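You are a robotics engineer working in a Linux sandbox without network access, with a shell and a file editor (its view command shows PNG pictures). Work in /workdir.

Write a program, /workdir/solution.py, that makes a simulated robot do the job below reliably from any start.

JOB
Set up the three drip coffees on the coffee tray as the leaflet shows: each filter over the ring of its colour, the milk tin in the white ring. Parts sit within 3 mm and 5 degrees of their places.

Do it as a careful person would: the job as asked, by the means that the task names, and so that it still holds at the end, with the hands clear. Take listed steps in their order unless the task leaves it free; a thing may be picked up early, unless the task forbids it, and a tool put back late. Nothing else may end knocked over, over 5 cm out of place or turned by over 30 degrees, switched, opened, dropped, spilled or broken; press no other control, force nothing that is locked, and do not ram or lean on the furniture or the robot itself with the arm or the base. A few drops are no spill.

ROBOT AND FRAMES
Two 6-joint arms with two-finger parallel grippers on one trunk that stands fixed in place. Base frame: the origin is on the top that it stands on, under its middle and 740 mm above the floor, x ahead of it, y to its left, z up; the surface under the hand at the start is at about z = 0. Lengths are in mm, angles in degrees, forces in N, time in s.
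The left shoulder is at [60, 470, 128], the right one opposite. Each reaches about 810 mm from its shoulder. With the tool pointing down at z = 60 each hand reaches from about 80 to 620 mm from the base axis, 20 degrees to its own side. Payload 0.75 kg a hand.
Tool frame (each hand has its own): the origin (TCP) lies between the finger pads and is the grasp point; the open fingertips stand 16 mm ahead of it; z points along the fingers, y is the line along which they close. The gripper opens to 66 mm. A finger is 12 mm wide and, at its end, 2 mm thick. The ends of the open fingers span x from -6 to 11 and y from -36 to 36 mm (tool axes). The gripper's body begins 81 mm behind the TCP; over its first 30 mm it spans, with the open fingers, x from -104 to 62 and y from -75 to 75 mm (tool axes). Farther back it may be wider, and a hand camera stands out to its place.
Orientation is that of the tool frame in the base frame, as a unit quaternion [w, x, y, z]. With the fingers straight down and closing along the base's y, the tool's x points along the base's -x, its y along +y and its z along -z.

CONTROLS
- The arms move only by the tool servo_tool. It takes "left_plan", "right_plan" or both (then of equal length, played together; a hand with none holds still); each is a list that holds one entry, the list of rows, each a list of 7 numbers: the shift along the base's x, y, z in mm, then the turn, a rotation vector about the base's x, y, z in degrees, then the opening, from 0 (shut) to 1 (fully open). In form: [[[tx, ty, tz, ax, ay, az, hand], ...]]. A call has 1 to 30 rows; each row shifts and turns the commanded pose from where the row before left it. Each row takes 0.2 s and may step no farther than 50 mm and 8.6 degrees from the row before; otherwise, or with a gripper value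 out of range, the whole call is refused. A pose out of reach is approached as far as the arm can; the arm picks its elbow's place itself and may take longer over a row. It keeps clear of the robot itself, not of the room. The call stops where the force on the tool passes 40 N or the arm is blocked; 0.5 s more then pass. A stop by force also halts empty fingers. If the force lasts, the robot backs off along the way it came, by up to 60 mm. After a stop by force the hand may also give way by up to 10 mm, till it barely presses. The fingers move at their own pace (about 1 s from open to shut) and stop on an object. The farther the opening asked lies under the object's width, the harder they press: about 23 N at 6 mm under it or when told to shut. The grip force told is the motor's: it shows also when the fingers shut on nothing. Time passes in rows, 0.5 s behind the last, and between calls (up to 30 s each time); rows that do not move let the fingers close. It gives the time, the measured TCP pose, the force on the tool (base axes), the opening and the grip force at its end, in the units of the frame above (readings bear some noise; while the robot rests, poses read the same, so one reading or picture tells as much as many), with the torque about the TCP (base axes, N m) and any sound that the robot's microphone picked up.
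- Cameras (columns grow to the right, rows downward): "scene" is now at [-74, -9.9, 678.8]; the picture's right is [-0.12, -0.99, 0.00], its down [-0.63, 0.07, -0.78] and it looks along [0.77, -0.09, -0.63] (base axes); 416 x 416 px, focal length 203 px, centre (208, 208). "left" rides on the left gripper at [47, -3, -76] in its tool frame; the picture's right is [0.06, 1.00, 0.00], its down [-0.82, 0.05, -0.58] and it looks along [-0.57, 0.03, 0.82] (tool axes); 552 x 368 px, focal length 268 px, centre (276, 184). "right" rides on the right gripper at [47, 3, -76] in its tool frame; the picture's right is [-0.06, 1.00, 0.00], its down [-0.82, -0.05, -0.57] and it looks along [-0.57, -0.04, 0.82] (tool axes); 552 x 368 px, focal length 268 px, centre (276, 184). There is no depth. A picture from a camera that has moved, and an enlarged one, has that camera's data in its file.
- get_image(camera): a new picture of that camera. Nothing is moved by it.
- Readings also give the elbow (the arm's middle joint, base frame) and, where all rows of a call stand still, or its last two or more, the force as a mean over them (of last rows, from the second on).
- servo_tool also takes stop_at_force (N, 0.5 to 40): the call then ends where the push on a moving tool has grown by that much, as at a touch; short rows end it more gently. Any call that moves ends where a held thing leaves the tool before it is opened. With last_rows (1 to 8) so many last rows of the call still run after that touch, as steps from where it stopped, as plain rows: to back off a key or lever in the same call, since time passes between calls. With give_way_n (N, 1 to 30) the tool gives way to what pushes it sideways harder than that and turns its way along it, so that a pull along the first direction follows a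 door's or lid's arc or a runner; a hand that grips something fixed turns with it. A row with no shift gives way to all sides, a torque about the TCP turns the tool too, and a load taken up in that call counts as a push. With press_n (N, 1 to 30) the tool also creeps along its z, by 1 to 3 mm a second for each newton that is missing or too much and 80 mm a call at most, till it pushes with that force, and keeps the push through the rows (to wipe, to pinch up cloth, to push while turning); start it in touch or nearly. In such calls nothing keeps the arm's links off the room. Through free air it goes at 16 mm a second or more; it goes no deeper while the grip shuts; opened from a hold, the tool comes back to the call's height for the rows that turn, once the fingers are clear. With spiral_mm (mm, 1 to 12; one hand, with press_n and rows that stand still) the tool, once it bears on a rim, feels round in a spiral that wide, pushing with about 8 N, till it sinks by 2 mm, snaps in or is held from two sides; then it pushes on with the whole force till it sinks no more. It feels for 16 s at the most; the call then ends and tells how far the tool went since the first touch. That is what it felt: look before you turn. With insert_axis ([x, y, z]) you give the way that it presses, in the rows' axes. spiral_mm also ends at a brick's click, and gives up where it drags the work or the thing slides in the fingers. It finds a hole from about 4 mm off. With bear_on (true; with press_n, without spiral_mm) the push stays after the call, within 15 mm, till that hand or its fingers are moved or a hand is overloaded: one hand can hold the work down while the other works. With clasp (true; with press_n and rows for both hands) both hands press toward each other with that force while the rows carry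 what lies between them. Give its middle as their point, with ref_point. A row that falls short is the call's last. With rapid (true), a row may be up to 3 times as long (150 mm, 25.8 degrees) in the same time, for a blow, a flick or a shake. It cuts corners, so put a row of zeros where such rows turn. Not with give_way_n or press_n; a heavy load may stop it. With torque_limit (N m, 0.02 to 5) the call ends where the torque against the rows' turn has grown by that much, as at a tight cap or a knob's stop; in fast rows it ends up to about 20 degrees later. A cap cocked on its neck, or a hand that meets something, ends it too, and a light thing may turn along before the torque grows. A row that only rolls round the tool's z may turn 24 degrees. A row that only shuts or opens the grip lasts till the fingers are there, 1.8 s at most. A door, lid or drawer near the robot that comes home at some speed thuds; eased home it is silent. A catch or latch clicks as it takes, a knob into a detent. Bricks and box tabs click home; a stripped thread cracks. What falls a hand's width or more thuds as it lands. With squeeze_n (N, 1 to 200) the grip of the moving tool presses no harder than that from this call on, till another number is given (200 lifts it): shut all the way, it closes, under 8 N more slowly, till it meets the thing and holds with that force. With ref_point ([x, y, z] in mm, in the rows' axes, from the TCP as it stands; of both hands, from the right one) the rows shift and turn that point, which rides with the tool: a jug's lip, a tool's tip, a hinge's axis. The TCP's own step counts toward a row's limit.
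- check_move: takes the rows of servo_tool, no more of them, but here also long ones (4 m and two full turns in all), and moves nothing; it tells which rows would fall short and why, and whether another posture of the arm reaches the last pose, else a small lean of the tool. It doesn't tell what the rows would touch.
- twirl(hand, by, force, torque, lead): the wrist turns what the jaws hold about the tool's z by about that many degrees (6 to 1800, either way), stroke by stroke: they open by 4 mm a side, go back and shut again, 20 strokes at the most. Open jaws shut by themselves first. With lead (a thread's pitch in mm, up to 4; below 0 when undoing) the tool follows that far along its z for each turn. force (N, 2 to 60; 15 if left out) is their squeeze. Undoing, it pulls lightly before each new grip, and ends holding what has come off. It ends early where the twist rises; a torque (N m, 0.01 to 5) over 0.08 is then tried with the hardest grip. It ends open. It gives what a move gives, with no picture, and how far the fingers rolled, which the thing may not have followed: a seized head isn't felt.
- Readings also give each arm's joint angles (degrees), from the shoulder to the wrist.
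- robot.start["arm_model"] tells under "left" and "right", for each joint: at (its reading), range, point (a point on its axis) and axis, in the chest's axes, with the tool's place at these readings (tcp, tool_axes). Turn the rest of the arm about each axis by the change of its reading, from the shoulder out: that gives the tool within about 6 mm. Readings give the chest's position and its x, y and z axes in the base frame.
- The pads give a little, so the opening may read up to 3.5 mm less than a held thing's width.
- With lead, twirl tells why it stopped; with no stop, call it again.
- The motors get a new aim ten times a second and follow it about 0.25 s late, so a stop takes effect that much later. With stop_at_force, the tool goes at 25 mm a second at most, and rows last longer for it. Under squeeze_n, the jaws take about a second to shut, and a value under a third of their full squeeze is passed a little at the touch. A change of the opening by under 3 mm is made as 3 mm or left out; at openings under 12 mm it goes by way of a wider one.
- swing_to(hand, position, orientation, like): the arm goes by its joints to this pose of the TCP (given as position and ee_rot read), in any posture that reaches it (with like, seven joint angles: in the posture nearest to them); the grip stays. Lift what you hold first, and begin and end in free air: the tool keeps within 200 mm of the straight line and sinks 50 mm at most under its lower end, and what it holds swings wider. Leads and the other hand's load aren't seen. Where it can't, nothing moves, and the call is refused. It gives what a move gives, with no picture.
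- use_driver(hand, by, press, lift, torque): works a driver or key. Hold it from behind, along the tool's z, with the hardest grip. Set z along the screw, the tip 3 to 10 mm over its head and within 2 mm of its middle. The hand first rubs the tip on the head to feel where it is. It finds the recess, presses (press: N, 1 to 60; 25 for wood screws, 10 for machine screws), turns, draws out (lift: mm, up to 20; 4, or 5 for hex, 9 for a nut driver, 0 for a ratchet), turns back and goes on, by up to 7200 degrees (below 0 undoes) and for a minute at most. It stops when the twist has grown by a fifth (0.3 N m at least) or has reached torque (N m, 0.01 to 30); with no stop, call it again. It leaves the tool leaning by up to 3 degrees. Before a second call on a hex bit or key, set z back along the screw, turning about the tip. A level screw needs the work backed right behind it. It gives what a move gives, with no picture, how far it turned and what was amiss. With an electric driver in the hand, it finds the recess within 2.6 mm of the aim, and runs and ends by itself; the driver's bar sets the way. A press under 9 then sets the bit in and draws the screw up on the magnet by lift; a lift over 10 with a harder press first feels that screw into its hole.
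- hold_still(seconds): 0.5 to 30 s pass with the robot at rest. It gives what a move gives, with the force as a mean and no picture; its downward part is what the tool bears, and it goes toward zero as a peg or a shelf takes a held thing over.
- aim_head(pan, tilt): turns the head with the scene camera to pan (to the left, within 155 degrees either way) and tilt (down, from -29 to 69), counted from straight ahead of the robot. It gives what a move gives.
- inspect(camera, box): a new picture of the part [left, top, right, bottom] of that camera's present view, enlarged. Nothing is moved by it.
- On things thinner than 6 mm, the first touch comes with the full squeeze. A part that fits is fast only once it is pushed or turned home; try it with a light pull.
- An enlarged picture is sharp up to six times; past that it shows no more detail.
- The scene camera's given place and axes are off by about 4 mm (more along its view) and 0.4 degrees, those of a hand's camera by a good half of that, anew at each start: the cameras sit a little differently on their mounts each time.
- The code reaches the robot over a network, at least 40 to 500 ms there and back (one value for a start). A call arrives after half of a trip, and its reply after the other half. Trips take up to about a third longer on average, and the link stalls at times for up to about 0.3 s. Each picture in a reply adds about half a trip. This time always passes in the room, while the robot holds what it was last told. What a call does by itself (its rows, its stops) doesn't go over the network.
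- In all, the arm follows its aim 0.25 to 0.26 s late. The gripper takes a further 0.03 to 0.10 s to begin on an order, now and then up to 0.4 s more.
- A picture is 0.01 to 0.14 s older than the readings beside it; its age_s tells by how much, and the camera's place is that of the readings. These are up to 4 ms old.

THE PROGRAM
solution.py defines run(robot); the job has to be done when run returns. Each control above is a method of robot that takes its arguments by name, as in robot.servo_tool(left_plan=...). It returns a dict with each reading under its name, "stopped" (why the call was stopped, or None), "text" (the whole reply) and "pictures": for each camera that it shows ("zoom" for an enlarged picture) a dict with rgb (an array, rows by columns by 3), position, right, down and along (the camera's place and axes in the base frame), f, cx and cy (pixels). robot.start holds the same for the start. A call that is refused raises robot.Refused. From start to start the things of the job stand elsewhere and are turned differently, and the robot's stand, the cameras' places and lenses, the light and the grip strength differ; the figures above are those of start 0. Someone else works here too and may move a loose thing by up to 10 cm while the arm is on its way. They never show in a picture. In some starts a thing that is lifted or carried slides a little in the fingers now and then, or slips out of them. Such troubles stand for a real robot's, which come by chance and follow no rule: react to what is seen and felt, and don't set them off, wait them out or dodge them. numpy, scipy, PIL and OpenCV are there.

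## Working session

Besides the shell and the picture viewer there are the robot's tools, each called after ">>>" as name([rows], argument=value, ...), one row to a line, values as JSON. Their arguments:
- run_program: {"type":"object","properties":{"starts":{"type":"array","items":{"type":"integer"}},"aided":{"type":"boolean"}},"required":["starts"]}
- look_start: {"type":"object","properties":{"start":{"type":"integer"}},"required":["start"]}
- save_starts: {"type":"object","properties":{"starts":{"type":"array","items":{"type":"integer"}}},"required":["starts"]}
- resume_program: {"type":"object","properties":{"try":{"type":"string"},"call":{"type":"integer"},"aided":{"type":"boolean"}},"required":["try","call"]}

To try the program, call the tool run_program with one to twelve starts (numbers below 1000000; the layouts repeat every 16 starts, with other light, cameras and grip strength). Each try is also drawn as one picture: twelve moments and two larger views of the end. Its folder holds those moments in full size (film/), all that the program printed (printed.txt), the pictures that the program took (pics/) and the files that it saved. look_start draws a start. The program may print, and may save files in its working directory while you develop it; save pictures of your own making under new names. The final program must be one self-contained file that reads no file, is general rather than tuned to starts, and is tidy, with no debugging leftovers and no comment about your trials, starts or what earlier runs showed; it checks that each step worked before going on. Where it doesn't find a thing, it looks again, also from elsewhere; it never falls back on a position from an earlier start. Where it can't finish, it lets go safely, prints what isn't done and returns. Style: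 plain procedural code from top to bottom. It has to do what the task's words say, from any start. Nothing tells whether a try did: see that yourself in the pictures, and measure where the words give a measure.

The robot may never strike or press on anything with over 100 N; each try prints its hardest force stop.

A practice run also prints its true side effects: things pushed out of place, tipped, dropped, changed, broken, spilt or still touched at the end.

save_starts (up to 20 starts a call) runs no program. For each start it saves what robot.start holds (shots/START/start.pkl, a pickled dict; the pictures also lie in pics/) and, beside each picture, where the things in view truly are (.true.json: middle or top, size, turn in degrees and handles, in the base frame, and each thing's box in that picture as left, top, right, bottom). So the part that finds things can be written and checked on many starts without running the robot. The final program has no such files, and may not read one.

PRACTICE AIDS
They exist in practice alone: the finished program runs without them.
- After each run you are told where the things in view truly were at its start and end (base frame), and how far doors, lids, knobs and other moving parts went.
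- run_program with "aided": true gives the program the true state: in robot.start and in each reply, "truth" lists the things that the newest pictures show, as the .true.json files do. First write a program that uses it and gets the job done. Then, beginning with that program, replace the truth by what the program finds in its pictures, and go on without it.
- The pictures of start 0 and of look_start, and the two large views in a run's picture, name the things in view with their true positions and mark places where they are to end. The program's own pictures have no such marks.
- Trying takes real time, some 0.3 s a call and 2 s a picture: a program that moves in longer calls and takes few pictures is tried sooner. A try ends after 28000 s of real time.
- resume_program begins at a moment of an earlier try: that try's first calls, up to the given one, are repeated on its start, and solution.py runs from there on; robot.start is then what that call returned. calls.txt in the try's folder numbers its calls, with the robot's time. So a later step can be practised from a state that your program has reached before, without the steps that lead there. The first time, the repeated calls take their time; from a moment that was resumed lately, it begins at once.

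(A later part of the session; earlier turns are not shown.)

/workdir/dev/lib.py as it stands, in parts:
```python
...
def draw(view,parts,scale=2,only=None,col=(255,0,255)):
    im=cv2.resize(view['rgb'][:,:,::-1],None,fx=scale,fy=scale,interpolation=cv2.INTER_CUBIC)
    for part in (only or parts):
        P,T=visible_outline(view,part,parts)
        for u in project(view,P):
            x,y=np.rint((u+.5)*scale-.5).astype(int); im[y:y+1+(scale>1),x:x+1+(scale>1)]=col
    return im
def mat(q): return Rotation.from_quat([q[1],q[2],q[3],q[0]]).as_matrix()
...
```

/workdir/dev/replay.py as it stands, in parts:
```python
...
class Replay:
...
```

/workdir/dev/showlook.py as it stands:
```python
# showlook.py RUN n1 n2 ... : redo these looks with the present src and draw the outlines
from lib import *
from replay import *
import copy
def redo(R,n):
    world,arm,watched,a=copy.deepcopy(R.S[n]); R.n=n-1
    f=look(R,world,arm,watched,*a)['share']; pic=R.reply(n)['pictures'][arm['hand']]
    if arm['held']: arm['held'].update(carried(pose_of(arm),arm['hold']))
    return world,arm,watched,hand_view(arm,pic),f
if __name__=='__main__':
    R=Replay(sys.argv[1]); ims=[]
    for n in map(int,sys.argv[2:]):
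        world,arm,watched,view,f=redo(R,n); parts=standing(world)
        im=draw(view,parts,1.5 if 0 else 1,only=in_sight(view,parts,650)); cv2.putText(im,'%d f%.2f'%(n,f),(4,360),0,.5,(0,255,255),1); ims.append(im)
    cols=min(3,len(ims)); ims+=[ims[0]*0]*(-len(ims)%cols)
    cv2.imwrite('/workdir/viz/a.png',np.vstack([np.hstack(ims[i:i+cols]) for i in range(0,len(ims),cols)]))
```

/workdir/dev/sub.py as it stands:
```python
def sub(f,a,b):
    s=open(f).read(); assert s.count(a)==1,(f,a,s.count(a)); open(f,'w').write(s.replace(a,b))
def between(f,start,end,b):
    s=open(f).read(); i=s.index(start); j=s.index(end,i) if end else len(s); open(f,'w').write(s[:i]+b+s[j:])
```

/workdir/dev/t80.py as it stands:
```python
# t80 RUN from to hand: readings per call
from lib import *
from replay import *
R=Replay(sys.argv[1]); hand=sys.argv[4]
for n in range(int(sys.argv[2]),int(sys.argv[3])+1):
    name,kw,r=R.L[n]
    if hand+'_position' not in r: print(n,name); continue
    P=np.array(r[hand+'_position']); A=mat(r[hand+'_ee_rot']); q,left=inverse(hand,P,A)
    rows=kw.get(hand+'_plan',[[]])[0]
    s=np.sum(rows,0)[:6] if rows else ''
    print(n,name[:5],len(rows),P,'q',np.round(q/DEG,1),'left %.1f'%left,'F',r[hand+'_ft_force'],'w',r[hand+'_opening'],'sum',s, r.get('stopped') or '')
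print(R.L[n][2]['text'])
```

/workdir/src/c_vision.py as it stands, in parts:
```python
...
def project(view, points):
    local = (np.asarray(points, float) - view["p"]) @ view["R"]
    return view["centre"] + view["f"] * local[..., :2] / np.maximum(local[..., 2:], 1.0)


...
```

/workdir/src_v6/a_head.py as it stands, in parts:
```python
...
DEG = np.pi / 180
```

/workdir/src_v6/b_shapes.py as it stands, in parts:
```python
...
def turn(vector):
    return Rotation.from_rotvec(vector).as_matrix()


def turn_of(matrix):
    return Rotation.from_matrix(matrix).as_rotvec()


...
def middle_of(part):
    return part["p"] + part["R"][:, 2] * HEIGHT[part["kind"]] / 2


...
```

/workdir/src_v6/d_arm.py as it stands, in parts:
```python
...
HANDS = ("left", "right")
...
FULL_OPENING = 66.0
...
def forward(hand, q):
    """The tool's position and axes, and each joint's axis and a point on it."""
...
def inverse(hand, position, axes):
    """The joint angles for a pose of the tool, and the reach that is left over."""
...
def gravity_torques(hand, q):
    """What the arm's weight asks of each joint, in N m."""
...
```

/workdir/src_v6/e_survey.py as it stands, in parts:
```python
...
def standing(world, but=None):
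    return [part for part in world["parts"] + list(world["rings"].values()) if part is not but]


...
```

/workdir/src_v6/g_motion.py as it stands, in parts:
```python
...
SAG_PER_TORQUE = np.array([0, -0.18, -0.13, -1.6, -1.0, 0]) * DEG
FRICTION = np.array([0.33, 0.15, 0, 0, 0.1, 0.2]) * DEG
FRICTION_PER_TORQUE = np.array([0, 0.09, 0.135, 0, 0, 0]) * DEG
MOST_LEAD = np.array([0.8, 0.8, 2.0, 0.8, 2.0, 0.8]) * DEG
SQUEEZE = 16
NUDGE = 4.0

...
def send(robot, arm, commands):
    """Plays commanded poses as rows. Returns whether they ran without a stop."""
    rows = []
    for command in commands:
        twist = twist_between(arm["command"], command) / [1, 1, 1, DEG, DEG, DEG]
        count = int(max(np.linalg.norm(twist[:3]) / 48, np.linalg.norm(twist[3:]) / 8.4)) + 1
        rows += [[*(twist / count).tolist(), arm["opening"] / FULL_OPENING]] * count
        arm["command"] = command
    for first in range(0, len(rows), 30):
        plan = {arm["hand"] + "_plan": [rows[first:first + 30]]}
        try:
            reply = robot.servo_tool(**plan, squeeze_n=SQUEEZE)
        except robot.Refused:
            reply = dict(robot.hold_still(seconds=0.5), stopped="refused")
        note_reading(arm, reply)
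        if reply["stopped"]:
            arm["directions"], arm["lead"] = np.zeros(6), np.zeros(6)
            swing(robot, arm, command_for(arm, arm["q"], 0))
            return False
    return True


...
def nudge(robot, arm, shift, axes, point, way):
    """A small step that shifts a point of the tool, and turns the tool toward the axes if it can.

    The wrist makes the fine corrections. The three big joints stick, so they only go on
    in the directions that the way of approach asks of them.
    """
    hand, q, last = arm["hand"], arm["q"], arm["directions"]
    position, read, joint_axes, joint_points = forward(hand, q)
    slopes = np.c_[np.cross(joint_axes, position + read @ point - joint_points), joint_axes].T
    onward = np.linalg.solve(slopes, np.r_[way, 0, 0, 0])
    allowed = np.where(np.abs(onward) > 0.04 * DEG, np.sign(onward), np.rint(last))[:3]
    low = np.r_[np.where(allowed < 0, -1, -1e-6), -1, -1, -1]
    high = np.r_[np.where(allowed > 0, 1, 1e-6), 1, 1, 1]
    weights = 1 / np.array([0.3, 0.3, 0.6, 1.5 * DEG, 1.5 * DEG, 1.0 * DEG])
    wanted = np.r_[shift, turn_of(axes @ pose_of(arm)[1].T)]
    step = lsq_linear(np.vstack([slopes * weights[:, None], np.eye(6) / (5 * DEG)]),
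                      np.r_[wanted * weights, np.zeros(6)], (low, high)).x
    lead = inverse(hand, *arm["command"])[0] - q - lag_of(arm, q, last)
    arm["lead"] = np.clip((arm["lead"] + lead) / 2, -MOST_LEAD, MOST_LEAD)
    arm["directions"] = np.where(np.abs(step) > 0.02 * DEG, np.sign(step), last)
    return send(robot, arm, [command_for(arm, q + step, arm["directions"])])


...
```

```bash
cd /workdir/dev; python showlook.py 026_start137 558 620 674
```

```text
(no output)
```

```bash
cd /workdir/dev; cat > t82.py <<'EOF'
# t82 RUN hand: offset of the integrated command from what the lag model expects, at the ends of long moves
from lib import *
from replay import *
def series(run,hand):
    R=Replay(run); cmd=None; out=[]
    for n,(name,kw,r) in enumerate(R.L):
        if name=='swing_to' and kw['hand']==hand: cmd=(np.array(kw['position']),mat(kw['orientation'])); out.append((n,'swing'))
        if name=='servo_tool' and hand+'_plan' in kw and cmd is not None:
            rows=kw[hand+'_plan'][0]; least=1e9
            for row in rows:
                prev=cmd; cmd=(cmd[0]+row[:3],turn(np.array(row[3:6])*DEG)@cmd[1]); least=min(least,inverse(hand,*cmd)[1])
            P=np.array(r[hand+'_position']); A=mat(r[hand+'_ee_rot']); q,left=inverse(hand,P,A)
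            if len(rows)>5:
                d=np.clip((inverse(hand,*cmd)[0]-inverse(hand,*prev)[0])/(.003*DEG),-1,1)
                e=forward(hand,q+SAG_PER_TORQUE*gravity_torques(hand,q)+d*(FRICTION+FRICTION_PER_TORQUE*abs(gravity_torques(hand,q))))
                out.append((n,len(rows),(cmd[0]-e[0]).round(1),(turn_of(cmd[1]@e[1].T)/DEG).round(1),'least %.1f'%least,[l for l in r['text'].split('\n') if not re.match(r'(time|left|right|chest|head)',l)]))
            elif least<3: out.append((n,'least %.1f'%least,[l for l in r['text'].split('\n') if not re.match(r'(time|left|right|chest|head)',l)]))
    return out
import re
if __name__=='__main__':
    for o in series(sys.argv[1],sys.argv[2])[:int(sys.argv[3])]: print(*o)
EOF
python t82.py 026_start137 left 70
```

```text
2 swing
14 21 [ 1.1  0.  -0.6] [-0.2  0.2 -0.3] least 113.8 []
17 17 [-0.  -0.4  0.2] [-0.1 -0.2  0. ] least 102.7 []
19 27 [ 0.8 -0.1  0.5] [-0. -0. -0.] least 104.8 []
44 27 [ 0.6  0.6 -0. ] [-0.   0.   0.1] least 156.1 []
46 7 [-0.4  0.2  0.4] [-0.4  0.   0.2] least 166.6 []
52 6 [-0.3 -0.4 -0.6] [ 0.   0.4 -0. ] least 158.3 []
54 28 [0.9 1.6 0.3] [0.1 0.1 0. ] least 20.8 []
55 6 [1.6 1.7 1.1] [-0.1 -0.2  0.2] least 22.0 []
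60 9 [-0.2  0.2 -0.3] [ 0.4  0.2 -0.2] least 29.7 []
62 28 [ 1.4  0.9 -0.5] [-0.  -0.2 -0.2] least 42.0 []
83 22 [-0.  -0.1 -0.6] [-0.1  0.3  0.1] least 158.0 []
85 7 [-0.1 -0.3  0.4] [-0.1  0.1  0.2] least 323.5 []
91 6 [1.2 0.  2.5] [-0.1 -0.2 -0. ] least 315.9 []
93 10 [ 1.3 -0.   2.2] [-0.4 -0.3 -0. ] least 277.7 []
94 23 [2.1 2.  3.2] [-0.4 -0.2 -0. ] least 12.3 []
95 9 [2.7 1.  5.1] [-0.4 -0.4  0.2] least 13.2 []
103 9 [-0.8 -0.1  0.1] [ 0.1  0.1 -0.3] least 33.1 []
105 28 [0.7 0.3 0.5] [-0.1 -0.  -0.1] least 44.4 []
131 25 [ 1.2 -0.7 -0.2] [ 0.1  0.2 -0.1] least 101.0 []
133 8 [ 1.7 -0.7  0.9] [-0.4  0.1 -0.1] least 105.3 []
139 6 [2.1 0.3 2.3] [-0. -0. -0.] least 103.7 []
141 7 [ 1.  -0.9 -2. ] [-0.1  0.1 -0.1] least 97.0 ['stopped in row 7 (left hand): the held thing left the tool; the commanded pose is now the measured one']
142 swing
144 9 [ 1.1 -1.2 -0.8] [ 0.1 -0.  -0.2] least 88.0 []
145 24 [ 0.2 -0.5  0.5] [ 0.1 -0.3  0. ] least 91.1 []
179 28 [-0.   0.6 -0.4] [ 0.1  0.2 -0.3] least 135.8 []
182 7 [ 0.8 -1.2 -0.3] [-0.3 -0.1  0. ] least 137.7 []
188 6 [ 0.5 -1.3  0.1] [-0.2  0.1 -0. ] least 142.5 []
190 8 [ 0.6 -1.   0.9] [-0.2 -0.1 -0.1] least 132.7 []
191 28 [ 1.8 -0.7  1.4] [-0.1 -0.2 -0.1] least 135.2 []
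197 9 [ 0.6  0.  -2.6] [ 0.2  0.1 -0.3] least 238.3 []
199 26 [ 2.3  0.5 -0.8] [ 0.1 -0.   0. ] least 115.8 []
201 8 [ 1.7 -0.6 -0.4] [-0.1 -0.  -0.1] least 119.8 []
208 6 [ 1.4 -0.5  0.9] [ 0.  -0.5 -0.1] least 117.5 []
210 8 [ 2.1 -0.2 -0.1] [-0.1 -0.2  0. ] least 100.5 []
211 23 [2.5 0.2 1.2] [-0.3 -0.3 -0. ] least 32.0 []
212 7 [ 3.6 -0.5  4. ] [-0.3 -0.2 -0. ] least 33.4 []
226 9 [ 1.7  0.2 -3.6] [0.3 0.2 0. ] least 40.6 []
228 28 [ 2.6  0.9 -0.9] [ 0.  -0.  -0.3] least 42.9 []
277 27 [ 2.3 -0.6 -1.2] [-0.2 -0.2 -0.2] least 82.9 []
280 8 [ 0.7 -0.8 -3.5] [ 0.3 -0.1 -0.2] least 84.5 []
287 6 [ 2.1 -0.6 -1.7] [-0.1 -0.2  0.1] least 80.5 []
289 26 [ 2.7 -0.4 -1.6] [-0.2 -0.   0.1] least 31.4 []
300 9 [ 0.8 -1.2 -2.5] [ 0.1 -0.1 -0.2] least 38.3 []
302 28 [ 2.8 -0.6 -1.3] [-0.   0.  -0.2] least 40.0 []
377 29 [ 3.2 -0.8 -1.6] [-0.2 -0.2 -0.1] least 158.4 []
379 8 [ 2.3  0.2 -1.9] [ 0.  -0.3 -0.2] least 221.2 []
386 6 [ 2.9 -0.2 -1.5] [ 0.3 -0.2 -0.1] least 215.7 []
388 17 [ 2.2 -0.2 -0.8] [ 0.2 -0.5 -0.2] least 120.0 []
389 20 [3.8 0.4 0.2] [-0.  -0.3  0.5] least 7.3 []
390 12 [ 4.  -0.2  0.7] [-0.2 -0.3  0.3] least 8.0 []
401 9 [ 2.8 -1.1 -1.1] [ 0.1  0.1 -0. ] least 35.9 []
403 28 [ 3.9 -1.  -1.8] [-0.   0.1 -0.1] least 52.4 []
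437 27 [ 2.4 -0.6 -0.7] [ 0.2 -0.  -0.4] least 81.4 []
440 8 [ 3.  -0.6 -1.5] [-0.  -0.1 -0.1] least 76.3 []
450 6 [ 1.2 -0.1 -7.4] [ 0.3  0.3 -0.2] least 69.2 []
452 15 [ 1.6 -3.1 -1. ] [-0.  -0.1 -0.1] least 13.1 []
453 26 [ 1.8 -3.  -2.2] [-0.1 -0.  -0.1] least 14.0 []
479 9 [ 0.6 -2.4 -3.3] [ 0.  -0.1 -0.5] least 72.9 []
481 27 [ 3.  -2.8 -2.1] [ 0.   0.  -0.3] least 75.1 []
556 28 [ 3.4 -1.  -1.4] [-0.  -0.1  0.1] least 38.8 []
559 8 [ 2.6 -0.7 -1.5] [-0.  -0.1 -0.1] least 17.3 []
582 9 [ 2.7 -2.7 -2.6] [ 0.2 -0.2 -0.2] least 9.1 []
583 28 [ 1.5 -2.5 -1.6] [ 0.  -0.2 -0.2] least 45.9 []
618 28 [ 1.6 -1.9 -2.4] [ 0.1 -0.1 -0. ] least 37.6 []
621 8 [ 3.6  1.2 -1.6] [0.1 0.2 0.1] least 16.4 []
636 9 [ 3.3 -1.  -2.8] [0.  0.2 0.1] least 12.0 []
637 28 [ 2.8 -1.6 -3.4] [-0.2  0.1 -0.2] least 48.0 []
672 28 [ 3.6 -2.1 -2.9] [ 0.1 -0.3 -0.3] least 35.7 []
```

```bash
cd /workdir/dev; cat > t83.py <<'EOF'
from t82 import *
import glob,os
for d in sorted(glob.glob('/workdir/runs/02[56]_*')):
    run=os.path.basename(d); s=run
    for hand in HANDS:
        S=[o for o in series(run,hand) if len(o)==6 and o[1]>15]
        V=np.array([o[2] for o in S]); k=len(V)//3
        s+=' | %s'%hand[0]+' '.join(str(np.median(v,0).round(1)) for v in (V[:5],V[k:2*k],V[-7:]))
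    print(s,flush=True)
EOF
OMP_NUM_THREADS=1 python t83.py; grep -c "EASE FAILED" ../runs/02[456]_*/notes.txt | grep -v ":0"
```

```text
025_start128 | l[ 0.5  0.  -0.3] [ 0.6 -1.6 -0.4] [ 0.2 -2.  -1.1] | r[0.5 0.8 0.9] [ 0.4  0.5 -0.2] [ 0.1  1.  -0.3]
025_start129 | l[ 0.6 -1.   0.6] [ 0.8 -0.   1.2] [0.7 0.4 0.7] | r[0.6 0.  0.4] [0.4 0.3 6.3] [0.4 0.2 1.2]
025_start131 | l[ 0.6 -0.1  0.1] [ 0.6 -0.   0.1] [-0.2 -0.5  0.4] | r[0.  0.8 0.6] [ 0.5 -0.7 -0.4] [ 0.9  0.7 -2.6]
025_start132 | l[0.1 0.2 0.2] [-0.8 -0.5  0.8] [-1.5 -0.6 -0.5] | r[-0.1  1.   0.7] [-0.1  0.8  0.6] [-1.8  1.9  1.6]
025_start133 | l[ 0.3 -0.1 -0.2] [ 0.7  0.4 -0.5] [1.  0.8 0.5] | r[0.8 0.9 0.4] [ 0.5 -0.2 -0.2] [ 1.2 -0.1 -1.6]
025_start134 | l[ 0.9 -0.1 -0.3] [-0.1 -0.7 -0.2] [-0.8 -0.2 -1.2] | r[0.8 0.6 1. ] [ 0.3 -0.3 -1.3] [-0.4 -0.6 -1.1]
025_start135 | l[0.2 0.  0.4] [-0.4 -0.4  0.1] [-0.6  0.2 -0.2] | r[ 0.4 -0.4  0. ] [ 1.  -0.4  0.8] [ 0.9 -0.5 -0.3]
025_start136 | l[-0.1 -0.1  0.6] [-0.1  0.1  1. ] [-1.   0.3  0.2] | r[0.  0.1 0. ] [-2.5 -0.1 -0.4] [-2.  -1.2 -1.6]
025_start137 | l[ 0.8  0.5 -0.3] [ 0.8  0.9 -1. ] [ 1.   0.6 -0.6] | r[0.8 0.4 0. ] [ 0.9 -0.   0.2] [ 0.4 -0.7  0.1]
025_start138 | l[-0.8  0.4  0.2] [-1.   0.4  0.1] [-2.5  0.5 -0.9] | r[1.  0.4 0.5] [0.4 1.7 0.2] [ 0.7  0.7 -0.9]
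025_start139 | l[ 0.  -0.1 -0.1] [0.2 0.3 0.1] [-0.8 -0.5  1.2] | r[0.  0.  0.2] [ 0.1 -1.   1.5] [-0.5 -1.8  0.9]
025_start140 | l[ 0.1 -0.7  0.4] [ 1.1 -1.6  0.4] [ 1.6 -0.6 -0.6] | r[-0.1  0.2  0.2] [ 0.1  0.7 -0.2] [ 1.   0.1 -1. ]
026_start137 | l[0.8 0.  0.2] [ 2.8 -1.  -1.8] [ 2.8 -1.7 -2.6] | r[ 0.5 -0.3  0.5] [0.3 0.9 1.3] [0.8 0.8 1.2]
026_start140 | l[0.4 0.8 0.6] [0.6 0.4 2.2] [ 0.4 -1.   2.8] | r[ 0.9 -0.1  0.3] [0.8 0.9 0.5] [ 1.1  0.7 -0.4]
026_start141 | l[0.3 0.3 0.5] [-0.6  0.1  0.3] [ 2.2  0.1 -0.1] | r[ 0.3 -0.3 -0.3] [ 0.2 -0.4  0.3] [ 0.7 -1.  -0.5]
026_start142 | l[ 0.2 -0.2  0.3] [0.7 0.9 0.3] [1.4 0.4 0.2] | r[-0.1  0.2  0.5] [ 1.1 -0.8 -0.8] [-0.7 -0.4 -1.5]
026_start143 | l[ 0.3 -0.9  1. ] [ 0.1 -0.6 -0.6] [ 0.5 -0.1 -0.8] | r[-0.2  0.5  0.8] [ 2.  -0.2  0.2] [ 2.  -0.5  1.4]
026_start144 | l[-0.1  0.2 -0.2] [-0.2  0.  -0.2] [ 1.  -1.  -1.6] | r[-0.1  0.9  1. ] [0.7 0.7 0.9] [1.4 0.  1.6]
026_start145 | l[ 0.1 -1.3  0.8] [ 0.2 -1.1 -1. ] [ 0.5 -0.7 -1.3] | r[1.3 0.7 0.1] [1.2 0.  0.6] [ 0.6  0.3 -0.3]
026_start146 | l[-0.2 -0.6  0.2] [ 0.9 -0.2  2.4] [-0.4 -1.4  2. ] | r[ 0.8  0.9 -0.3] [ 1.   1.3 -0.7] [ 0.8  1.  -1.9]
026_start147 | l[1.3 0.7 0.2] [0.9 0.  0.6] [0.4 0.4 0.7] | r[0.4 0.3 0.3] [-0.6 -0.2 -0.8] [-1.1 -0.2 -1.8]
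026_start148 | l[ 0.1 -0.3 -0.7] [ 1.  -0.6 -0.6] [ 0.5  0.7 -1.2] | r[0.3 0.1 0.9] [-0.3  0.4 -1. ] [-0.8 -1.1 -2.2]
026_start149 | l[ 0.2  0.1 -0.2] [-0.3  0.  -0.1] [-0.8 -0.1  0.6] | r[0.7 0.8 0.8] [ 0.7  0.7 -0.6] [-0.2  0.9 -1.4]
026_start150 | l[-0.7  0.4  0.1] [-0.9 -0.6 -0.3] [-0.7 -0.4 -0.7] | r[0.1 0.3 0.8] [ 0.5 -0.6  1. ] [ 1.4 -0.2 -0.4]
../runs/024_start127/notes.txt:1
../runs/024_start130/notes.txt:2
../runs/025_start140/notes.txt:1
../runs/026_start137/notes.txt:13
../runs/026_start143/notes.txt:2
```

```bash
cd /workdir/dev; cat > t84.py <<'EOF'
from lib import *
from replay import *
import os
def series(R,hand,nd,na):
    cmd=None; out=[]
    for n,(name,kw,r) in enumerate(R.L):
        if name=='swing_to' and kw['hand']==hand: cmd=(np.array(kw['position']),mat(kw['orientation'])); last=n
        if name=='servo_tool' and hand+'_plan' in kw and cmd is not None:
            rows=np.array(kw[hand+'_plan'][0])
            for row in rows:
                prev=cmd; cmd=(cmd[0]+row[:3].round(nd),turn(row[3:6].round(na)*DEG)@cmd[1])
            if len(rows)>20 and n-last>150 and r[hand+'_opening']>0 and r[hand+'_gripper_force']<2:
                P=np.array(r[hand+'_position']); A=mat(r[hand+'_ee_rot']); q,left=inverse(hand,P,A)
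                d=np.clip((inverse(hand,*cmd)[0]-inverse(hand,*prev)[0])/(.003*DEG),-1,1); g=gravity_torques(hand,q)
                e=forward(hand,q+SAG_PER_TORQUE*g+d*(FRICTION+FRICTION_PER_TORQUE*abs(g)))
                out.append(np.r_[cmd[0]-e[0],turn_of(cmd[1]@e[1].T)/DEG])
    return out
Rs=[Replay(os.path.basename(d)) for d in sorted(glob.glob('/workdir/runs/026_*'))[:7]]
for nd,na in ((9,9),(1,9),(1,1),(1,2),(2,2)):
    V=np.array([o for R in Rs for h in HANDS for o in series(R,h,nd,na)])
    print(nd,na,len(V),np.median(abs(V),0))
print(open('/workdir/runs/026_start137/calls.txt').read().split('\n')[560][:400])
EOF
OMP_NUM_THREADS=1 python t84.py
```

```text
9 9 176 [1.29 0.77 1.18 0.12 0.12 0.15]
1 9 176 [0.57 0.56 0.59 0.12 0.13 0.15]
1 1 176 [0.59 0.54 0.6  0.79 0.7  0.78]
1 2 176 [0.57 0.56 0.59 0.11 0.11 0.11]
2 2 176 [1.25 0.85 1.17 0.11 0.11 0.1 ]
561 907.3 s servo_tool
```

```bash
cd /workdir/dev; cat > e2.py <<'EOF'
from sub import sub
sub('../src/g_motion.py','''        rows += [[*(twist / count).tolist(), arm["opening"] / FULL_OPENING]] * count
        arm["command"] = command
''','''        step = np.rint(twist / count / ROW_GRAIN) * ROW_GRAIN
        rows += [[*step.tolist(), arm["opening"] / FULL_OPENING]] * count
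        position, axes = arm["command"]
        arm["command"] = position + count * step[:3], turn(count * step[3:] * DEG) @ axes
''')
sub('../src/g_motion.py','''SQUEEZE = 16
''','''# The servo takes a row's shift and turn in whole steps of so many millimetres and degrees.
ROW_GRAIN = np.repeat([0.1, 0.01], 3)
SQUEEZE = 16
''')
sub('../src/g_motion.py','''    arm["lead"] = np.clip((arm["lead"] + lead) / 2, -MOST_LEAD, MOST_LEAD)
''','''    most = MOST_LEAD + [0, abs(arm["lead"][2]) / 2, 0, 0, 0, 0]
    arm["lead"] = np.clip((arm["lead"] + lead) / 2, -most, most)
''')
EOF
python e2.py
cd ..; n=$(grep -n "MOVE.*plate:teal" runs/026_start143/notes.txt | head -1 | cut -d: -f1); sed -n "$n,\$p" runs/026_start143/notes.txt | cut -c1-220
```

```text
136 MOVE t256 plate:teal [ 605. -174.    8.] -> teal right lean 24 take 0 put 0 cost 2
138    look f0.78 d[ 0.1  0.  -0.2] [ 0.  0. -0.] plate 0.81 [ 0.1 -0.1 -0.1] [-0.1 -0.   0. ]
143    ease 4 [0.3 0.2 0.9] tilt 0.2
146    look f0.46 d[0.2 0.  0.2] [-0. -0.  0.] held 0.77 [-0.5  0.   0.3] [ 0.1 -0.2 -0. ] w54.8
147 STOPPED servo_tool stopped in row 25 (right hand): the held thing left the tool; the commanded pose is now the measured one
148 FORGET plate:teal [532.6 -67.5  95.6]
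150 TROUBLE it slipped out
150 RESURVEY
203 FOUND []
203 FOUND [('plate:teal', [580.0, -149.0, 16.0], [0.02, -0.09, 1.0], 0.61)]
205    look f0.75 d[-0.1 -0.  -0.4] [-0.1  0.  -0. ] plate 0.53 [-1.7  3.5  1. ] [-0.6 -1.3 -0.1]
205 AGAIN plate:teal 0.53>0.53 [0. 0. 0.] [0. 0. 0.]
205 MOVE t334 plate:teal [ 578. -145.    9.] -> teal right lean 28 take 16 put 0 cost 3
207    look f0.56 d[ 0.5 -0.1  0.2] [ 0.1 -0.  -0.1] plate 0.51 [-2.2 -0.2  1.8] [0.3 0.5 0. ]
207 AGAIN plate:teal 0.51>0.51 [0. 0. 0.] [0. 0. 0.]
217    ease 9 [0.8 0.5 1.7] tilt 0.2
220 FORGET plate:teal [ 575.7 -144.7   10.7]
220 TROUBLE the fingers didn't close on it
220 RESURVEY
273 FOUND []
273 FOUND [('plate:teal', [579.0, -149.0, 16.0], [0.02, -0.09, 1.0], 0.45)]
275    look f0.76 d[-0.2  0.1 -0. ] [-0. -0.  0.] plate 0.53 [-1.6  3.7  0.8] [-0.6 -1.3 -0.1]
275 AGAIN plate:teal 0.53>0.53 [0. 0. 0.] [0. 0. 0.]
275 MOVE t414 plate:teal [ 577. -144.    9.] -> teal right lean 28 take 16 put 0 cost 3
277    look f0.56 d[ 0.2 -0.3 -0.4] [-0.1 -0.  -0. ] plate 0.50 [-2.1 -0.3  2.1] [0.2 0.5 0. ]
277 AGAIN plate:teal 0.50>0.50 [0. 0. 0.] [0. 0. 0.]
283    ease 5 [ 0.2 -0.   1.5] tilt 0.4
286 FORGET plate:teal [ 575.1 -144.7   10.7]
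286 TROUBLE the fingers didn't close on it
286 RESURVEY
339 FOUND []
339 FOUND [('plate:teal', [568.0, -158.0, 25.0], [0.06, -0.43, 0.9], 0.43)]
341    look f0.70 d[-0.3  0.2  0.2] [ 0.  -0.   0.1] plate 0.24 [0. 0. 0.] [0. 0. 0.]
341 AGAIN plate:teal 0.24>0.54 [ 9.2 10.5 -8.1] [-21.   -3.7   0.1]
341 MOVE t491 plate:teal [ 577. -144.    9.] -> teal right lean 28 take 16 put 0 cost 3
343    look f0.56 d[ 0.1 -0.  -0.1] [ 0.  0. -0.] plate 0.50 [-2.  -0.2  1.9] [0.3 0.4 0. ]
343 AGAIN plate:teal 0.50>0.50 [0. 0. 0.] [0. 0. 0.]
356    ease 12 [0.1 0.9 1.7] tilt 0.6
359 FORGET plate:teal [ 574.9 -144.    10.7]
359 TROUBLE the fingers didn't close on it
359 RESURVEY
412 FOUND []
412 FOUND [('plate:teal', [563.0, -156.0, 17.0], [-0.23, 0.2, 0.95], 0.43)]
414    look f0.71 d[-0.1  0.   0.1] [-0. -0.  0.] plate 0.30 [0. 0. 0.] [0. 0. 0.]
414 AGAIN plate:teal 0.30>0.54 [12.1 14.3 -0.1] [16.6 13.5  0.8]
414 MOVE t573 plate:teal [ 577. -144.    9.] -> teal right lean 24 take 16 put 0 cost 3
416    look f0.52 d[ 0.1 -0.   0. ] [ 0. -0. -0.] plate 0.42 [-2.  -0.1  1.4] [0.1 0.4 0. ]
416 AGAIN plate:teal 0.42>0.42 [0. 0. 0.] [0. 0. 0.]
430    ease 13 [0.7 0.8 1.8] tilt 0.5
433 FORGET plate:teal [ 574.7 -144.    10.5]
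433 TROUBLE the fingers didn't close on it
433 RESURVEY
486 FOUND []
486 FOUND [('plate:teal', [566.0, -157.0, 25.0], [0.0, -0.38, 0.92], 0.45)]
488    look f0.70 d[-0.2  0.1  0. ] [-0.1 -0.  -0. ] plate 0.25 [0. 0. 0.] [0. 0. 0.]
488 AGAIN plate:teal 0.25>0.54 [11.6 10.3 -9.2] [-17.7  -0.6  -0.1]
488 MOVE t656 plate:teal [ 578. -143.    8.] -> teal right lean 24 take 24 put 0 cost 3
490    look f0.55 d[ 0.1 -0.1 -0. ] [ 0.1 -0.  -0. ] plate 0.42 [-1.6  0.3  0.8] [1.3 1.2 0.1]
490 AGAIN plate:teal 0.42>0.42 [0. 0. 0.] [0. 0. 0.]
503 EASE FAILED 12 [1.2 0.6 3.9] tilt 0.3
505 TROUBLE the fingers didn't get round it
505 RESURVEY
558 MOVE t696 plate:teal [ 576. -143.    9.] -> teal right lean 28 take 60 put 0 cost 6
561    look f0.57 d[-0.1 -0.  -0.2] [0.  0.1 0.1] plate 0.35 [-2.2  0.7  0.5] [0.5 1.5 0.2]
561 AGAIN plate:teal 0.35>0.50 [-1.3 -2.4  2.7] [-2.7 -1.3 -0.1]
567    ease 5 [ 0.1 -0.4  0.8] tilt 0.1
570 FORGET plate:teal [ 572.7 -144.5   11.9]
570 TROUBLE the fingers didn't close on it
570 RESURVEY
623 FOUND []
623 FOUND []
623 HANDSEARCH [('plate', 'teal')]
625    look f0.76 d[-0.2  0.1  0.1] [0. 0. 0.]
625 AGAIN plate:teal 0.00>0.00 [0. 0. 0.] [0. 0. 0.]
625 FOUND []
627    look f0.76 d[-0.   0.1 -0. ] [0. 0. 0.]
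627 AGAIN plate:teal 0.00>0.00 [0. 0. 0.] [0. 0. 0.]
627 FOUND []
629    look f0.78 d[ 0.2 -0.2  0. ] [-0.1 -0.  -0. ]
629 AGAIN plate:teal 0.00>0.00 [0. 0. 0.] [0. 0. 0.]
629 FOUND []
631    look f0.76 d[-0.  0.  0.] [ 0.  0. -0.]
631 AGAIN plate:teal 0.00>0.00 [0. 0. 0.] [0. 0. 0.]
631 FOUND []
634    look f0.76 d[-0.  -0.5 -0.3] [-0. -0. -0.]
634 AGAIN plate:teal 0.00>0.00 [0. 0. 0.] [0. 0. 0.]
634 FOUND []
636    look f0.81 d[-0.1 -0.2  0.1] [ 0. -0. -0.]
636 AGAIN plate:teal 0.00>0.00 [0. 0. 0.] [0. 0. 0.]
636 FOUND []
638    look f0.82 d[0.2 0.1 0.2] [-0.  -0.   0.1]
638 AGAIN plate:teal 0.00>0.00 [0. 0. 0.] [0. 0. 0.]
638 FOUND []
641    look f0.74 d[ 0.  -0.   0.1] [-0. -0. -0.]
641 AGAIN plate:teal 0.00>0.00 [0. 0. 0.] [0. 0. 0.]
641 FOUND []
643    look f0.81 d[0.1 0.2 0.1] [ 0. -0. -0.]
643 AGAIN plate:teal 0.00>0.00 [0. 0. 0.] [0. 0. 0.]
643 FOUND []
645    look f0.78 d[-0.  -0.1 -0.3] [-0.1  0.1 -0.1]
645 AGAIN plate:teal 0.00>0.54 [-1.4  0.2 -6.5] [ 1.   7.3 -0.2]
645 FOUND []
645 MISSING [('plate', 'teal')]
645 MOVE t870 plate:gold [500. 143.   8.] -> gold left lean 14 take 8 put 0 cost 1
649    look f0.76 d[-0.1 -0.1  0.1] [0. 0. 0.] plate 0.80 [-0.1  0.2  0.1] [-0.1 -0.1 -0. ]
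655    ease 5 [0.5 0.1 0.2] tilt 0.7
658    look f0.52 d[-0.1  0.  -0.3] [0.  0.1 0. ] held 0.86 [-0.1  0.1 -0.2] [ 0.6 -0.  -0.1] w54.8
661    look f0.75 d[-0.1  0.2 -0.3] [-0.  -0.1 -0. ] held 0.83 [-0.  0. -0.] [-0.  0.  0.] w54.8 glass 0.00 [0. 0. 0.] [0. 0. 0.]
665    ease 4 [ 0.5 -0.4  0.3] tilt 0.4
666    look f0.74 d[-0.1  0.   0.1] [ 0.  -0.  -0.1] held 0.83 [-0.1  0.   0.1] [ 0.  -0.1  0. ] w54.8 glass 0.00 [0. 0. 0.] [0. 0. 0.]
666    ease 0 [ 0.5 -0.5  0.2] tilt 0.4
669    look f0.79 d[-0.   0.1  0.3] [-0.  -0.   0.1] plate 0.81 [0.1 0.  0.6] [-0.3 -0.3  0. ]
669    ok off [ 0.5 -0.4] dz 0.6 tilt 0.5  
669 MOVE t921 plate:red [ 501. -273.    8.] -> red right lean 8 take -16 put 0 cost 1
673    look f0.81 d[-0.   0.  -0.1] [ 0.1 -0.   0.1] plate 0.80 [ 0.  -0.1 -0. ] [-0.1  0.  -0. ]
678    ease 4 [-0.4 -0.7  0.3] tilt 0.5
681    look f0.77 d[ 0.2 -0.   0.2] [-0. -0.  0.] held 0.78 [-0.1  0.1 -0. ] [0.  0.2 0. ] w54.5
684    look f0.76 d[-0.2  0.  -0.1] [ 0.  -0.  -0.1] held 0.78 [-0.2  0.1 -0. ] [ 0.  -0.3  0. ] w54.5 glass 0.00 [0. 0. 0.] [0. 0. 0.]
688    ease 4 [-0.1  0.5  0.1] tilt 0.6
689    look f0.79 d[-0.2  0.1 -0.1] [ 0.  0. -0.] held 0.75 [ 0.1  0.  -0.1] [-0.1  0.1  0. ] w54.5 glass 0.00 [0. 0. 0.] [0. 0. 0.]
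689    ease 0 [-0.3  0.6  0.2] tilt 0.5
692    look f0.75 d[ 0.2 -0.1  0.2] [-0.  -0.1  0. ] plate 0.73 [-1.1  0.   0.4] [ 0.  -0.6  0. ]
692    ok off [-1.5  0.7] dz 0.4 tilt 0.6  
692 RESURVEY
745 FOUND []
745 FOUND []
745 HANDSEARCH [('plate', 'teal')]
747    look f0.77 d[-0.2  0.1 -0.1] [0.  0.1 0.1]
747 AGAIN plate:teal 0.00>0.00 [0. 0. 0.] [0. 0. 0.]
747 FOUND []
749    look f0.77 d[ 0.1 -0.1 -0. ] [ 0. -0. -0.]
749 AGAIN plate:teal 0.00>0.00 [0. 0. 0.] [0. 0. 0.]
749 FOUND []
751    look f0.77 d[ 0.  -0.1  0. ] [-0. -0. -0.]
751 AGAIN plate:teal 0.00>0.00 [0. 0. 0.] [0. 0. 0.]
751 FOUND []
753    look f0.78 d[ 0.  -0.   0.1] [-0.  0. -0.]
753 AGAIN plate:teal 0.00>0.00 [0. 0. 0.] [0. 0. 0.]
753 FOUND []
756    look f0.76 d[ 0.2 -0.2 -0.1] [ 0.1 -0.   0. ]
756 AGAIN plate:teal 0.00>0.00 [0. 0. 0.] [0. 0. 0.]
756 FOUND []
758    look f0.76 d[-0.2 -0.2  0.1] [-0.   0.  -0.1]
758 AGAIN plate:teal 0.00>0.00 [0. 0. 0.] [0. 0. 0.]
758 FOUND []
760    look f0.79 d[0.2 0.1 0. ] [0.  0.  0.1]
760 AGAIN plate:teal 0.00>0.00 [0. 0. 0.] [0. 0. 0.]
760 FOUND []
763    look f0.74 d[ 0.2 -0.2  0. ] [-0.  -0.1 -0. ]
763 AGAIN plate:teal 0.00>0.00 [0. 0. 0.] [0. 0. 0.]
763 FOUND []
765    look f0.80 d[ 0.   0.1 -0. ] [-0. -0.  0.]
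765 AGAIN plate:teal 0.00>0.00 [0. 0. 0.] [0. 0. 0.]
765 FOUND []
767    look f0.81 d[-0.1  0.2 -0.2] [0.  0.1 0. ]
767 AGAIN plate:teal 0.00>0.53 [ 15.7  13.7 -12.1] [-3.  -0.6  0.4]
767 FOUND []
767 MISSING [('plate', 'teal')]
768 END cpu 298
```

View /workdir/runs/026_start143/film.png

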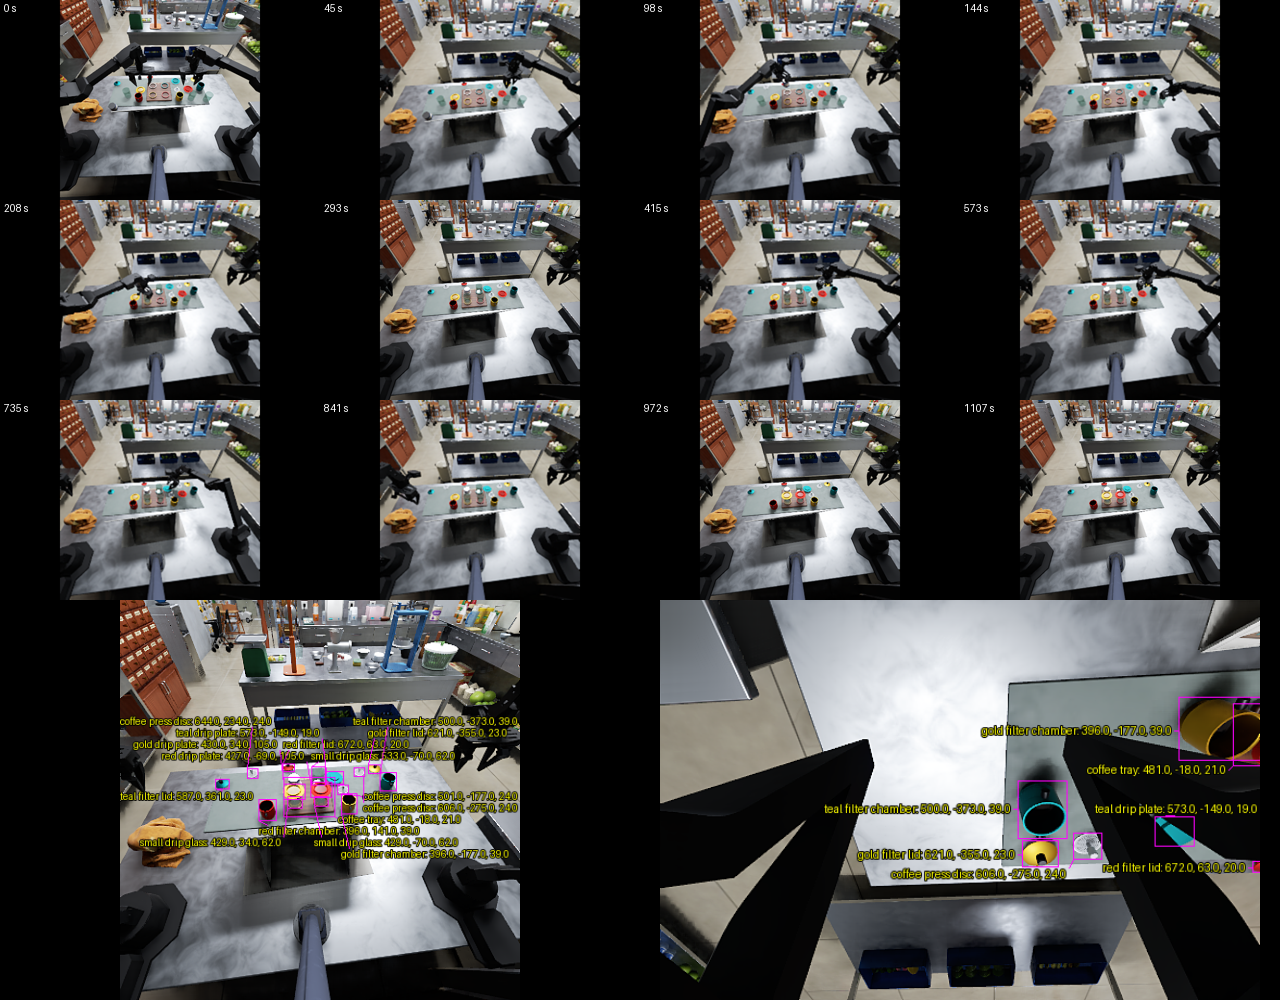

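```bash
cd /workdir/dev; cat > t85.py <<'EOF'
# t85 RUN n... : raw + outlined crops round the watched part
from showlook import *
R=Replay(sys.argv[1]); ims=[]
for n in map(int,sys.argv[2:]):
    world,arm,watched,view,f=redo(R,n); parts=standing(world)
    p=middle_of(watched) if watched else np.array([573,-149,19.])
    u=project(view,p); S=3
    a=cv2.resize(view['rgb'][:,:,::-1],None,fx=S,fy=S,interpolation=cv2.INTER_CUBIC); b=draw(view,parts,S,only=[watched] if watched else None)
    x,y=(np.clip(u,80,[552-80,368-80])*S).astype(int)
    ims.append(np.vstack([a[y-220:y+220,x-220:x+220],b[y-220:y+220,x-220:x+220]]))
cv2.imwrite('/workdir/viz/a.png',np.hstack(ims))
EOF
python t85.py 026_start143 205 207 561; python t80.py 026_start143 216 220 right | head -6; cat ../src/b_shapes.py
```

```text
216 servo 1 [ 573.2 -147.6   38. ] q [ 28.1  38.7  73.9  19.5  40.4 -29.9] left 88.4 F [-2.4, -2.0, 3.0] w 66.0 sum [-0.46 -0.22 -0.88 -0.32  0.02  0.4 ] 
217 servo 1 [ 573.2 -147.6   38. ] q [ 28.1  38.7  73.9  19.5  40.4 -29.9] left 88.4 F [-2.4, -2.0, 2.6] w 66.0 sum [-0.39 -0.22 -0.85 -0.11  0.09  0.06] 
218 servo 2 [ 572.7 -147.3   38.3] q [ 28.1  38.8  73.6  19.4  40.9 -30.3] left 87.6 F [-3.6, -2.3, 4.7] w 46.5 sum [0. 0. 0. 0. 0. 0.] 
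219 servo 2 [ 572.7 -147.3   38.4] q [ 28.1  38.8  73.6  19.4  40.9 -30.3] left 87.6 F [1.4, -0.5, 0.4] w 66.0 sum [0. 0. 0. 0. 0. 0.] 
220 servo 9 [ 557.1 -168.1   81.6] q [ 26.7  30.9  79.1  19.6  43.3 -30.9] left 103.1 F [4.7, 3.4, -1.2] w 66.0 sum [-13.07 -26.94  59.39   0.53  -1.41  -0.34] 
time: 365.7
# ---------------------------------------------------------------- the parts

# Profiles as (radius, height). "solid" is the cut through the material, "rims" are the
# circles that show as edges ("under": only from below), and "walls" are the faces that
# show as side outlines.
SHAPES = {
    "glass": {
        "solid": [(0, 0), (24.8, 0), (29, 80), (26, 80), (21.8, 10), (0, 10)],
        "rims": [(29, 80), (26, 80), (24.7, 1.5), (21.8, 10)],
        "walls": [(24.8, 1.5, 28.9, 80)]},
    "tin": {
        "solid": [(0, 0), (25, 0), (25, 52), (0, 52)],
        "rims": [(24.8, 51.7), (24.8, 48), (24.8, 41), (24.8, 11), (24.8, 4), (24.8, 0.3)],
        "walls": [(24.7, 2, 24.7, 50)]},
    "plate": {
        "solid": [(0, 0), (23.3, 0), (23.3, 6.5), (40, 6.5), (40, 8), (28, 8.5), (28, 17),
                  (25.3, 17), (25.3, 8.5), (0, 8.5)],
        "rims": [(40, 7.9), (27.9, 16.9), (25.3, 16.8), (28, 8.7)],
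        "walls": []},
    "chamber": {
        "solid": [(0, 0), (23.4, 0), (23.4, 11), (28.4, 16), (28.4, 62), (26, 62), (26, 22),
                  (0, 22)],
        "rims": [(28.5, 62), (26.1, 62), (28.3, 15.8), (23.4, 1.7)],
        "walls": [(28.3, 16, 28.3, 62)]},
    "disc": {
        "solid": [(0, 0), (24, 0), (24, 3), (3, 3), (3, 16), (6.4, 16), (6.4, 32), (0, 32)],
        "rims": [(24.1, 3), (5.6, 32), (6.4, 16.3)],
        "under": [(24.1, 0)],
        "walls": [(6.4, 16, 6.4, 31), (2.9, 3, 2.9, 16)]},
    "lid": {
        "solid": [(0, 0), (24.3, 0), (24.3, 6), (29.8, 6), (29.8, 7.5), (20, 12), (7.5, 14.5),
                  (7.5, 29), (0, 29)],
        "rims": [(29.7, 7.4), (7.2, 28.6), (7.6, 14.6), (24.2, 0.3)],
        "under": [(29.7, 6)],
        "walls": [(7.5, 15, 7.5, 28)]},
    "handle": {
        "solid": [(0, 28), (5.3, 28), (5.3, 40), (0, 40)],
        "rims": [(4.8, 39.5)],
        "walls": [(5.3, 29, 5.3, 39)]},
    "ring": {
        "solid": [(26.2, 0), (31.2, 0), (31.2, 12), (26.2, 12)],
        "rims": [(31.2, 12), (26.1, 10.9), (31.1, 0.1), (26.2, 0)],
        "walls": []},
}
HANDLE_HEIGHT = 50.0
GRID = 4


def solid_map(profile):
    """The profile as a bitmap over (height, radius), a little shrunk."""
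    bitmap = np.zeros((100 * GRID, 100 * GRID), np.uint8)
    cv2.fillPoly(bitmap, [np.int32(np.array(profile) * GRID + [0, 4 * GRID])], 1)
    return cv2.erode(bitmap, np.ones((5, 5), np.uint8)) > 0


SOLIDS = {kind: solid_map(shape["solid"]) for kind, shape in SHAPES.items()}
HEIGHT = {kind: max(z for _, z in shape["solid"]) for kind, shape in SHAPES.items()}
RADIUS = {kind: max(r for r, _ in shape["solid"]) for kind, shape in SHAPES.items()}


def turn(vector):
    return Rotation.from_rotvec(vector).as_matrix()


def turn_of(matrix):
    return Rotation.from_matrix(matrix).as_rotvec()


def about_z(angle):
    c, s = np.cos(angle), np.sin(angle)
    return np.array([[c, -s, 0], [s, c, 0], [0, 0, 1.0]])


def about_y(angle):
    c, s = np.cos(angle), np.sin(angle)
    return np.array([[c, 0, s], [0, 1.0, 0], [-s, 0, c]])


def unit(vectors):
    return vectors / np.maximum(np.linalg.norm(vectors, axis=-1, keepdims=True), 1e-9)


def within_half_turn(angle):
    """The smallest angle that leaves a pair of handles lying the same way."""
    return (angle + np.pi / 2) % np.pi - np.pi / 2


def new_part(kind, colour, position, rotation=None):
    """A part's place "p" is the middle of its underside, and "R" holds its axes."""
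    return {"kind": kind, "colour": colour, "p": np.array(position, float),
            "R": np.eye(3) if rotation is None else np.array(rotation, float)}


def middle_of(part):
    return part["p"] + part["R"][:, 2] * HEIGHT[part["kind"]] / 2


def tilt_of(part):
    return np.arccos(np.clip(part["R"][2, 2], -1, 1))


def is_fallen(part):
    return tilt_of(part) > 55 * DEG


def top_heading(part):
    return np.arctan2(part["R"][1, 2], part["R"][0, 2])


def pieces_of(part):
    """The turned shapes that make up a part, each as (kind, origin, axes)."""
    pieces = [(part["kind"], part["p"], part["R"])] if part["kind"] in SHAPES else []
    if part["kind"] == "chamber" and part.get("handles"):
        hub = part["p"] + HANDLE_HEIGHT * part["R"][:, 2]
        pieces += [("handle", hub, part["R"] @ about_y(side * np.pi / 2)) for side in (1, -1)]
    return pieces


def skin_of_part(part):
    """Points all over a part, in its own frame."""
    around = np.linspace(0, 2 * np.pi, 16, endpoint=False)
    points = []
    for kind, origin, axes in pieces_of(dict(part, p=np.zeros(3), R=np.eye(3))):
        profile = np.array(SHAPES[kind]["solid"], float)
        for r, z in np.vstack([profile, (profile[1:] + profile[:-1]) / 2]):
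            circle = np.c_[r * np.cos(around), r * np.sin(around), np.full(16, z)]
            points.append(circle @ axes.T + origin)
    return np.vstack(points)


def skin_in_place(part):
    return skin_of_part(part) @ part["R"].T + part["p"]


def outline(part, eye, spacing):
    """Points and tangents of all the edges of a part, as seen from the eye."""
    points, tangents = [], []
    for start, end in part.get("lines", []):
        count = max(2, int(np.linalg.norm(end - start) / spacing))
        line = start + np.outer((np.arange(count) + 0.5) / count, end - start)
        points.append(line @ part["R"].T + part["p"])
        tangents.append(np.tile(part["R"] @ unit(end - start), (count, 1)))
    for kind, origin, axes in pieces_of(part):
        ex, ey, ez = (eye - origin) @ axes
        own_points, own_tangents = [], []
        for r, z in SHAPES[kind]["rims"] + (SHAPES[kind].get("under", []) if ez < 0 else []):
            a = np.linspace(0, 2 * np.pi, max(8, int(2 * np.pi * r / spacing)), endpoint=False)
            own_points.append(np.c_[r * np.cos(a), r * np.sin(a), np.full(len(a), z)])
            own_tangents.append(np.c_[-np.sin(a), np.cos(a), np.zeros(len(a))])
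        for r0, z0, r1, z1 in SHAPES[kind]["walls"]:
            cosine = (r0 + (r1 - r0) / (z1 - z0) * (ez - z0)) / max(np.hypot(ex, ey), 1e-6)
            if abs(cosine) > 0.9:
                continue
            count = max(2, int((z1 - z0) / spacing))
            for side in (1, -1):
                a = np.arctan2(ey, ex) + side * np.arccos(cosine)
                foot = np.array([r0 * np.cos(a), r0 * np.sin(a), z0])
                wall = np.array([r1 * np.cos(a), r1 * np.sin(a), z1]) - foot
                own_points.append(foot + np.outer((np.arange(count) + 0.5) / count, wall))
                own_tangents.append(np.tile(unit(wall), (count, 1)))
        points.append(np.vstack(own_points) @ axes.T + origin)
        tangents.append(np.vstack(own_tangents) @ axes.T)
    return np.vstack(points), np.vstack(tangents)


def hidden_by_parts(points, eye, parts):
    """Which of the points an opaque part hides from the eye."""
    hidden = np.zeros(len(points), bool)
    rays = unit(eye - points)
    for part in parts:
        if part["kind"] == "glass":
            continue
        for kind, origin, axes in pieces_of(part):
            size = np.hypot(RADIUS[kind], HEIGHT[kind] / 2)
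            to_middle = origin + axes[:, 2] * HEIGHT[kind] / 2 - points
            along = np.sum(to_middle * rays, 1)
            half = np.sqrt(np.maximum(size ** 2 - np.sum(to_middle ** 2, 1) + along ** 2, 0))
            near = np.flatnonzero((half > 0) & (along + half > 1) & ~hidden)
            if not len(near):
                continue
            first = np.maximum(along - half, 0.5)[near, None]
            steps = first + np.linspace(0, 1, 90) * ((along + half)[near, None] - first)
            local = (((points[near] - origin) @ axes)[:, None]
                     + steps[..., None] * (rays[near] @ axes)[:, None])
            column = np.minimum(np.hypot(local[..., 0], local[..., 1]), 99) * GRID
            row = np.clip(local[..., 2] + 4, 0, 99) * GRID
            hidden[near] = SOLIDS[kind][row.astype(int), column.astype(int)].any(1)
    return hidden
```

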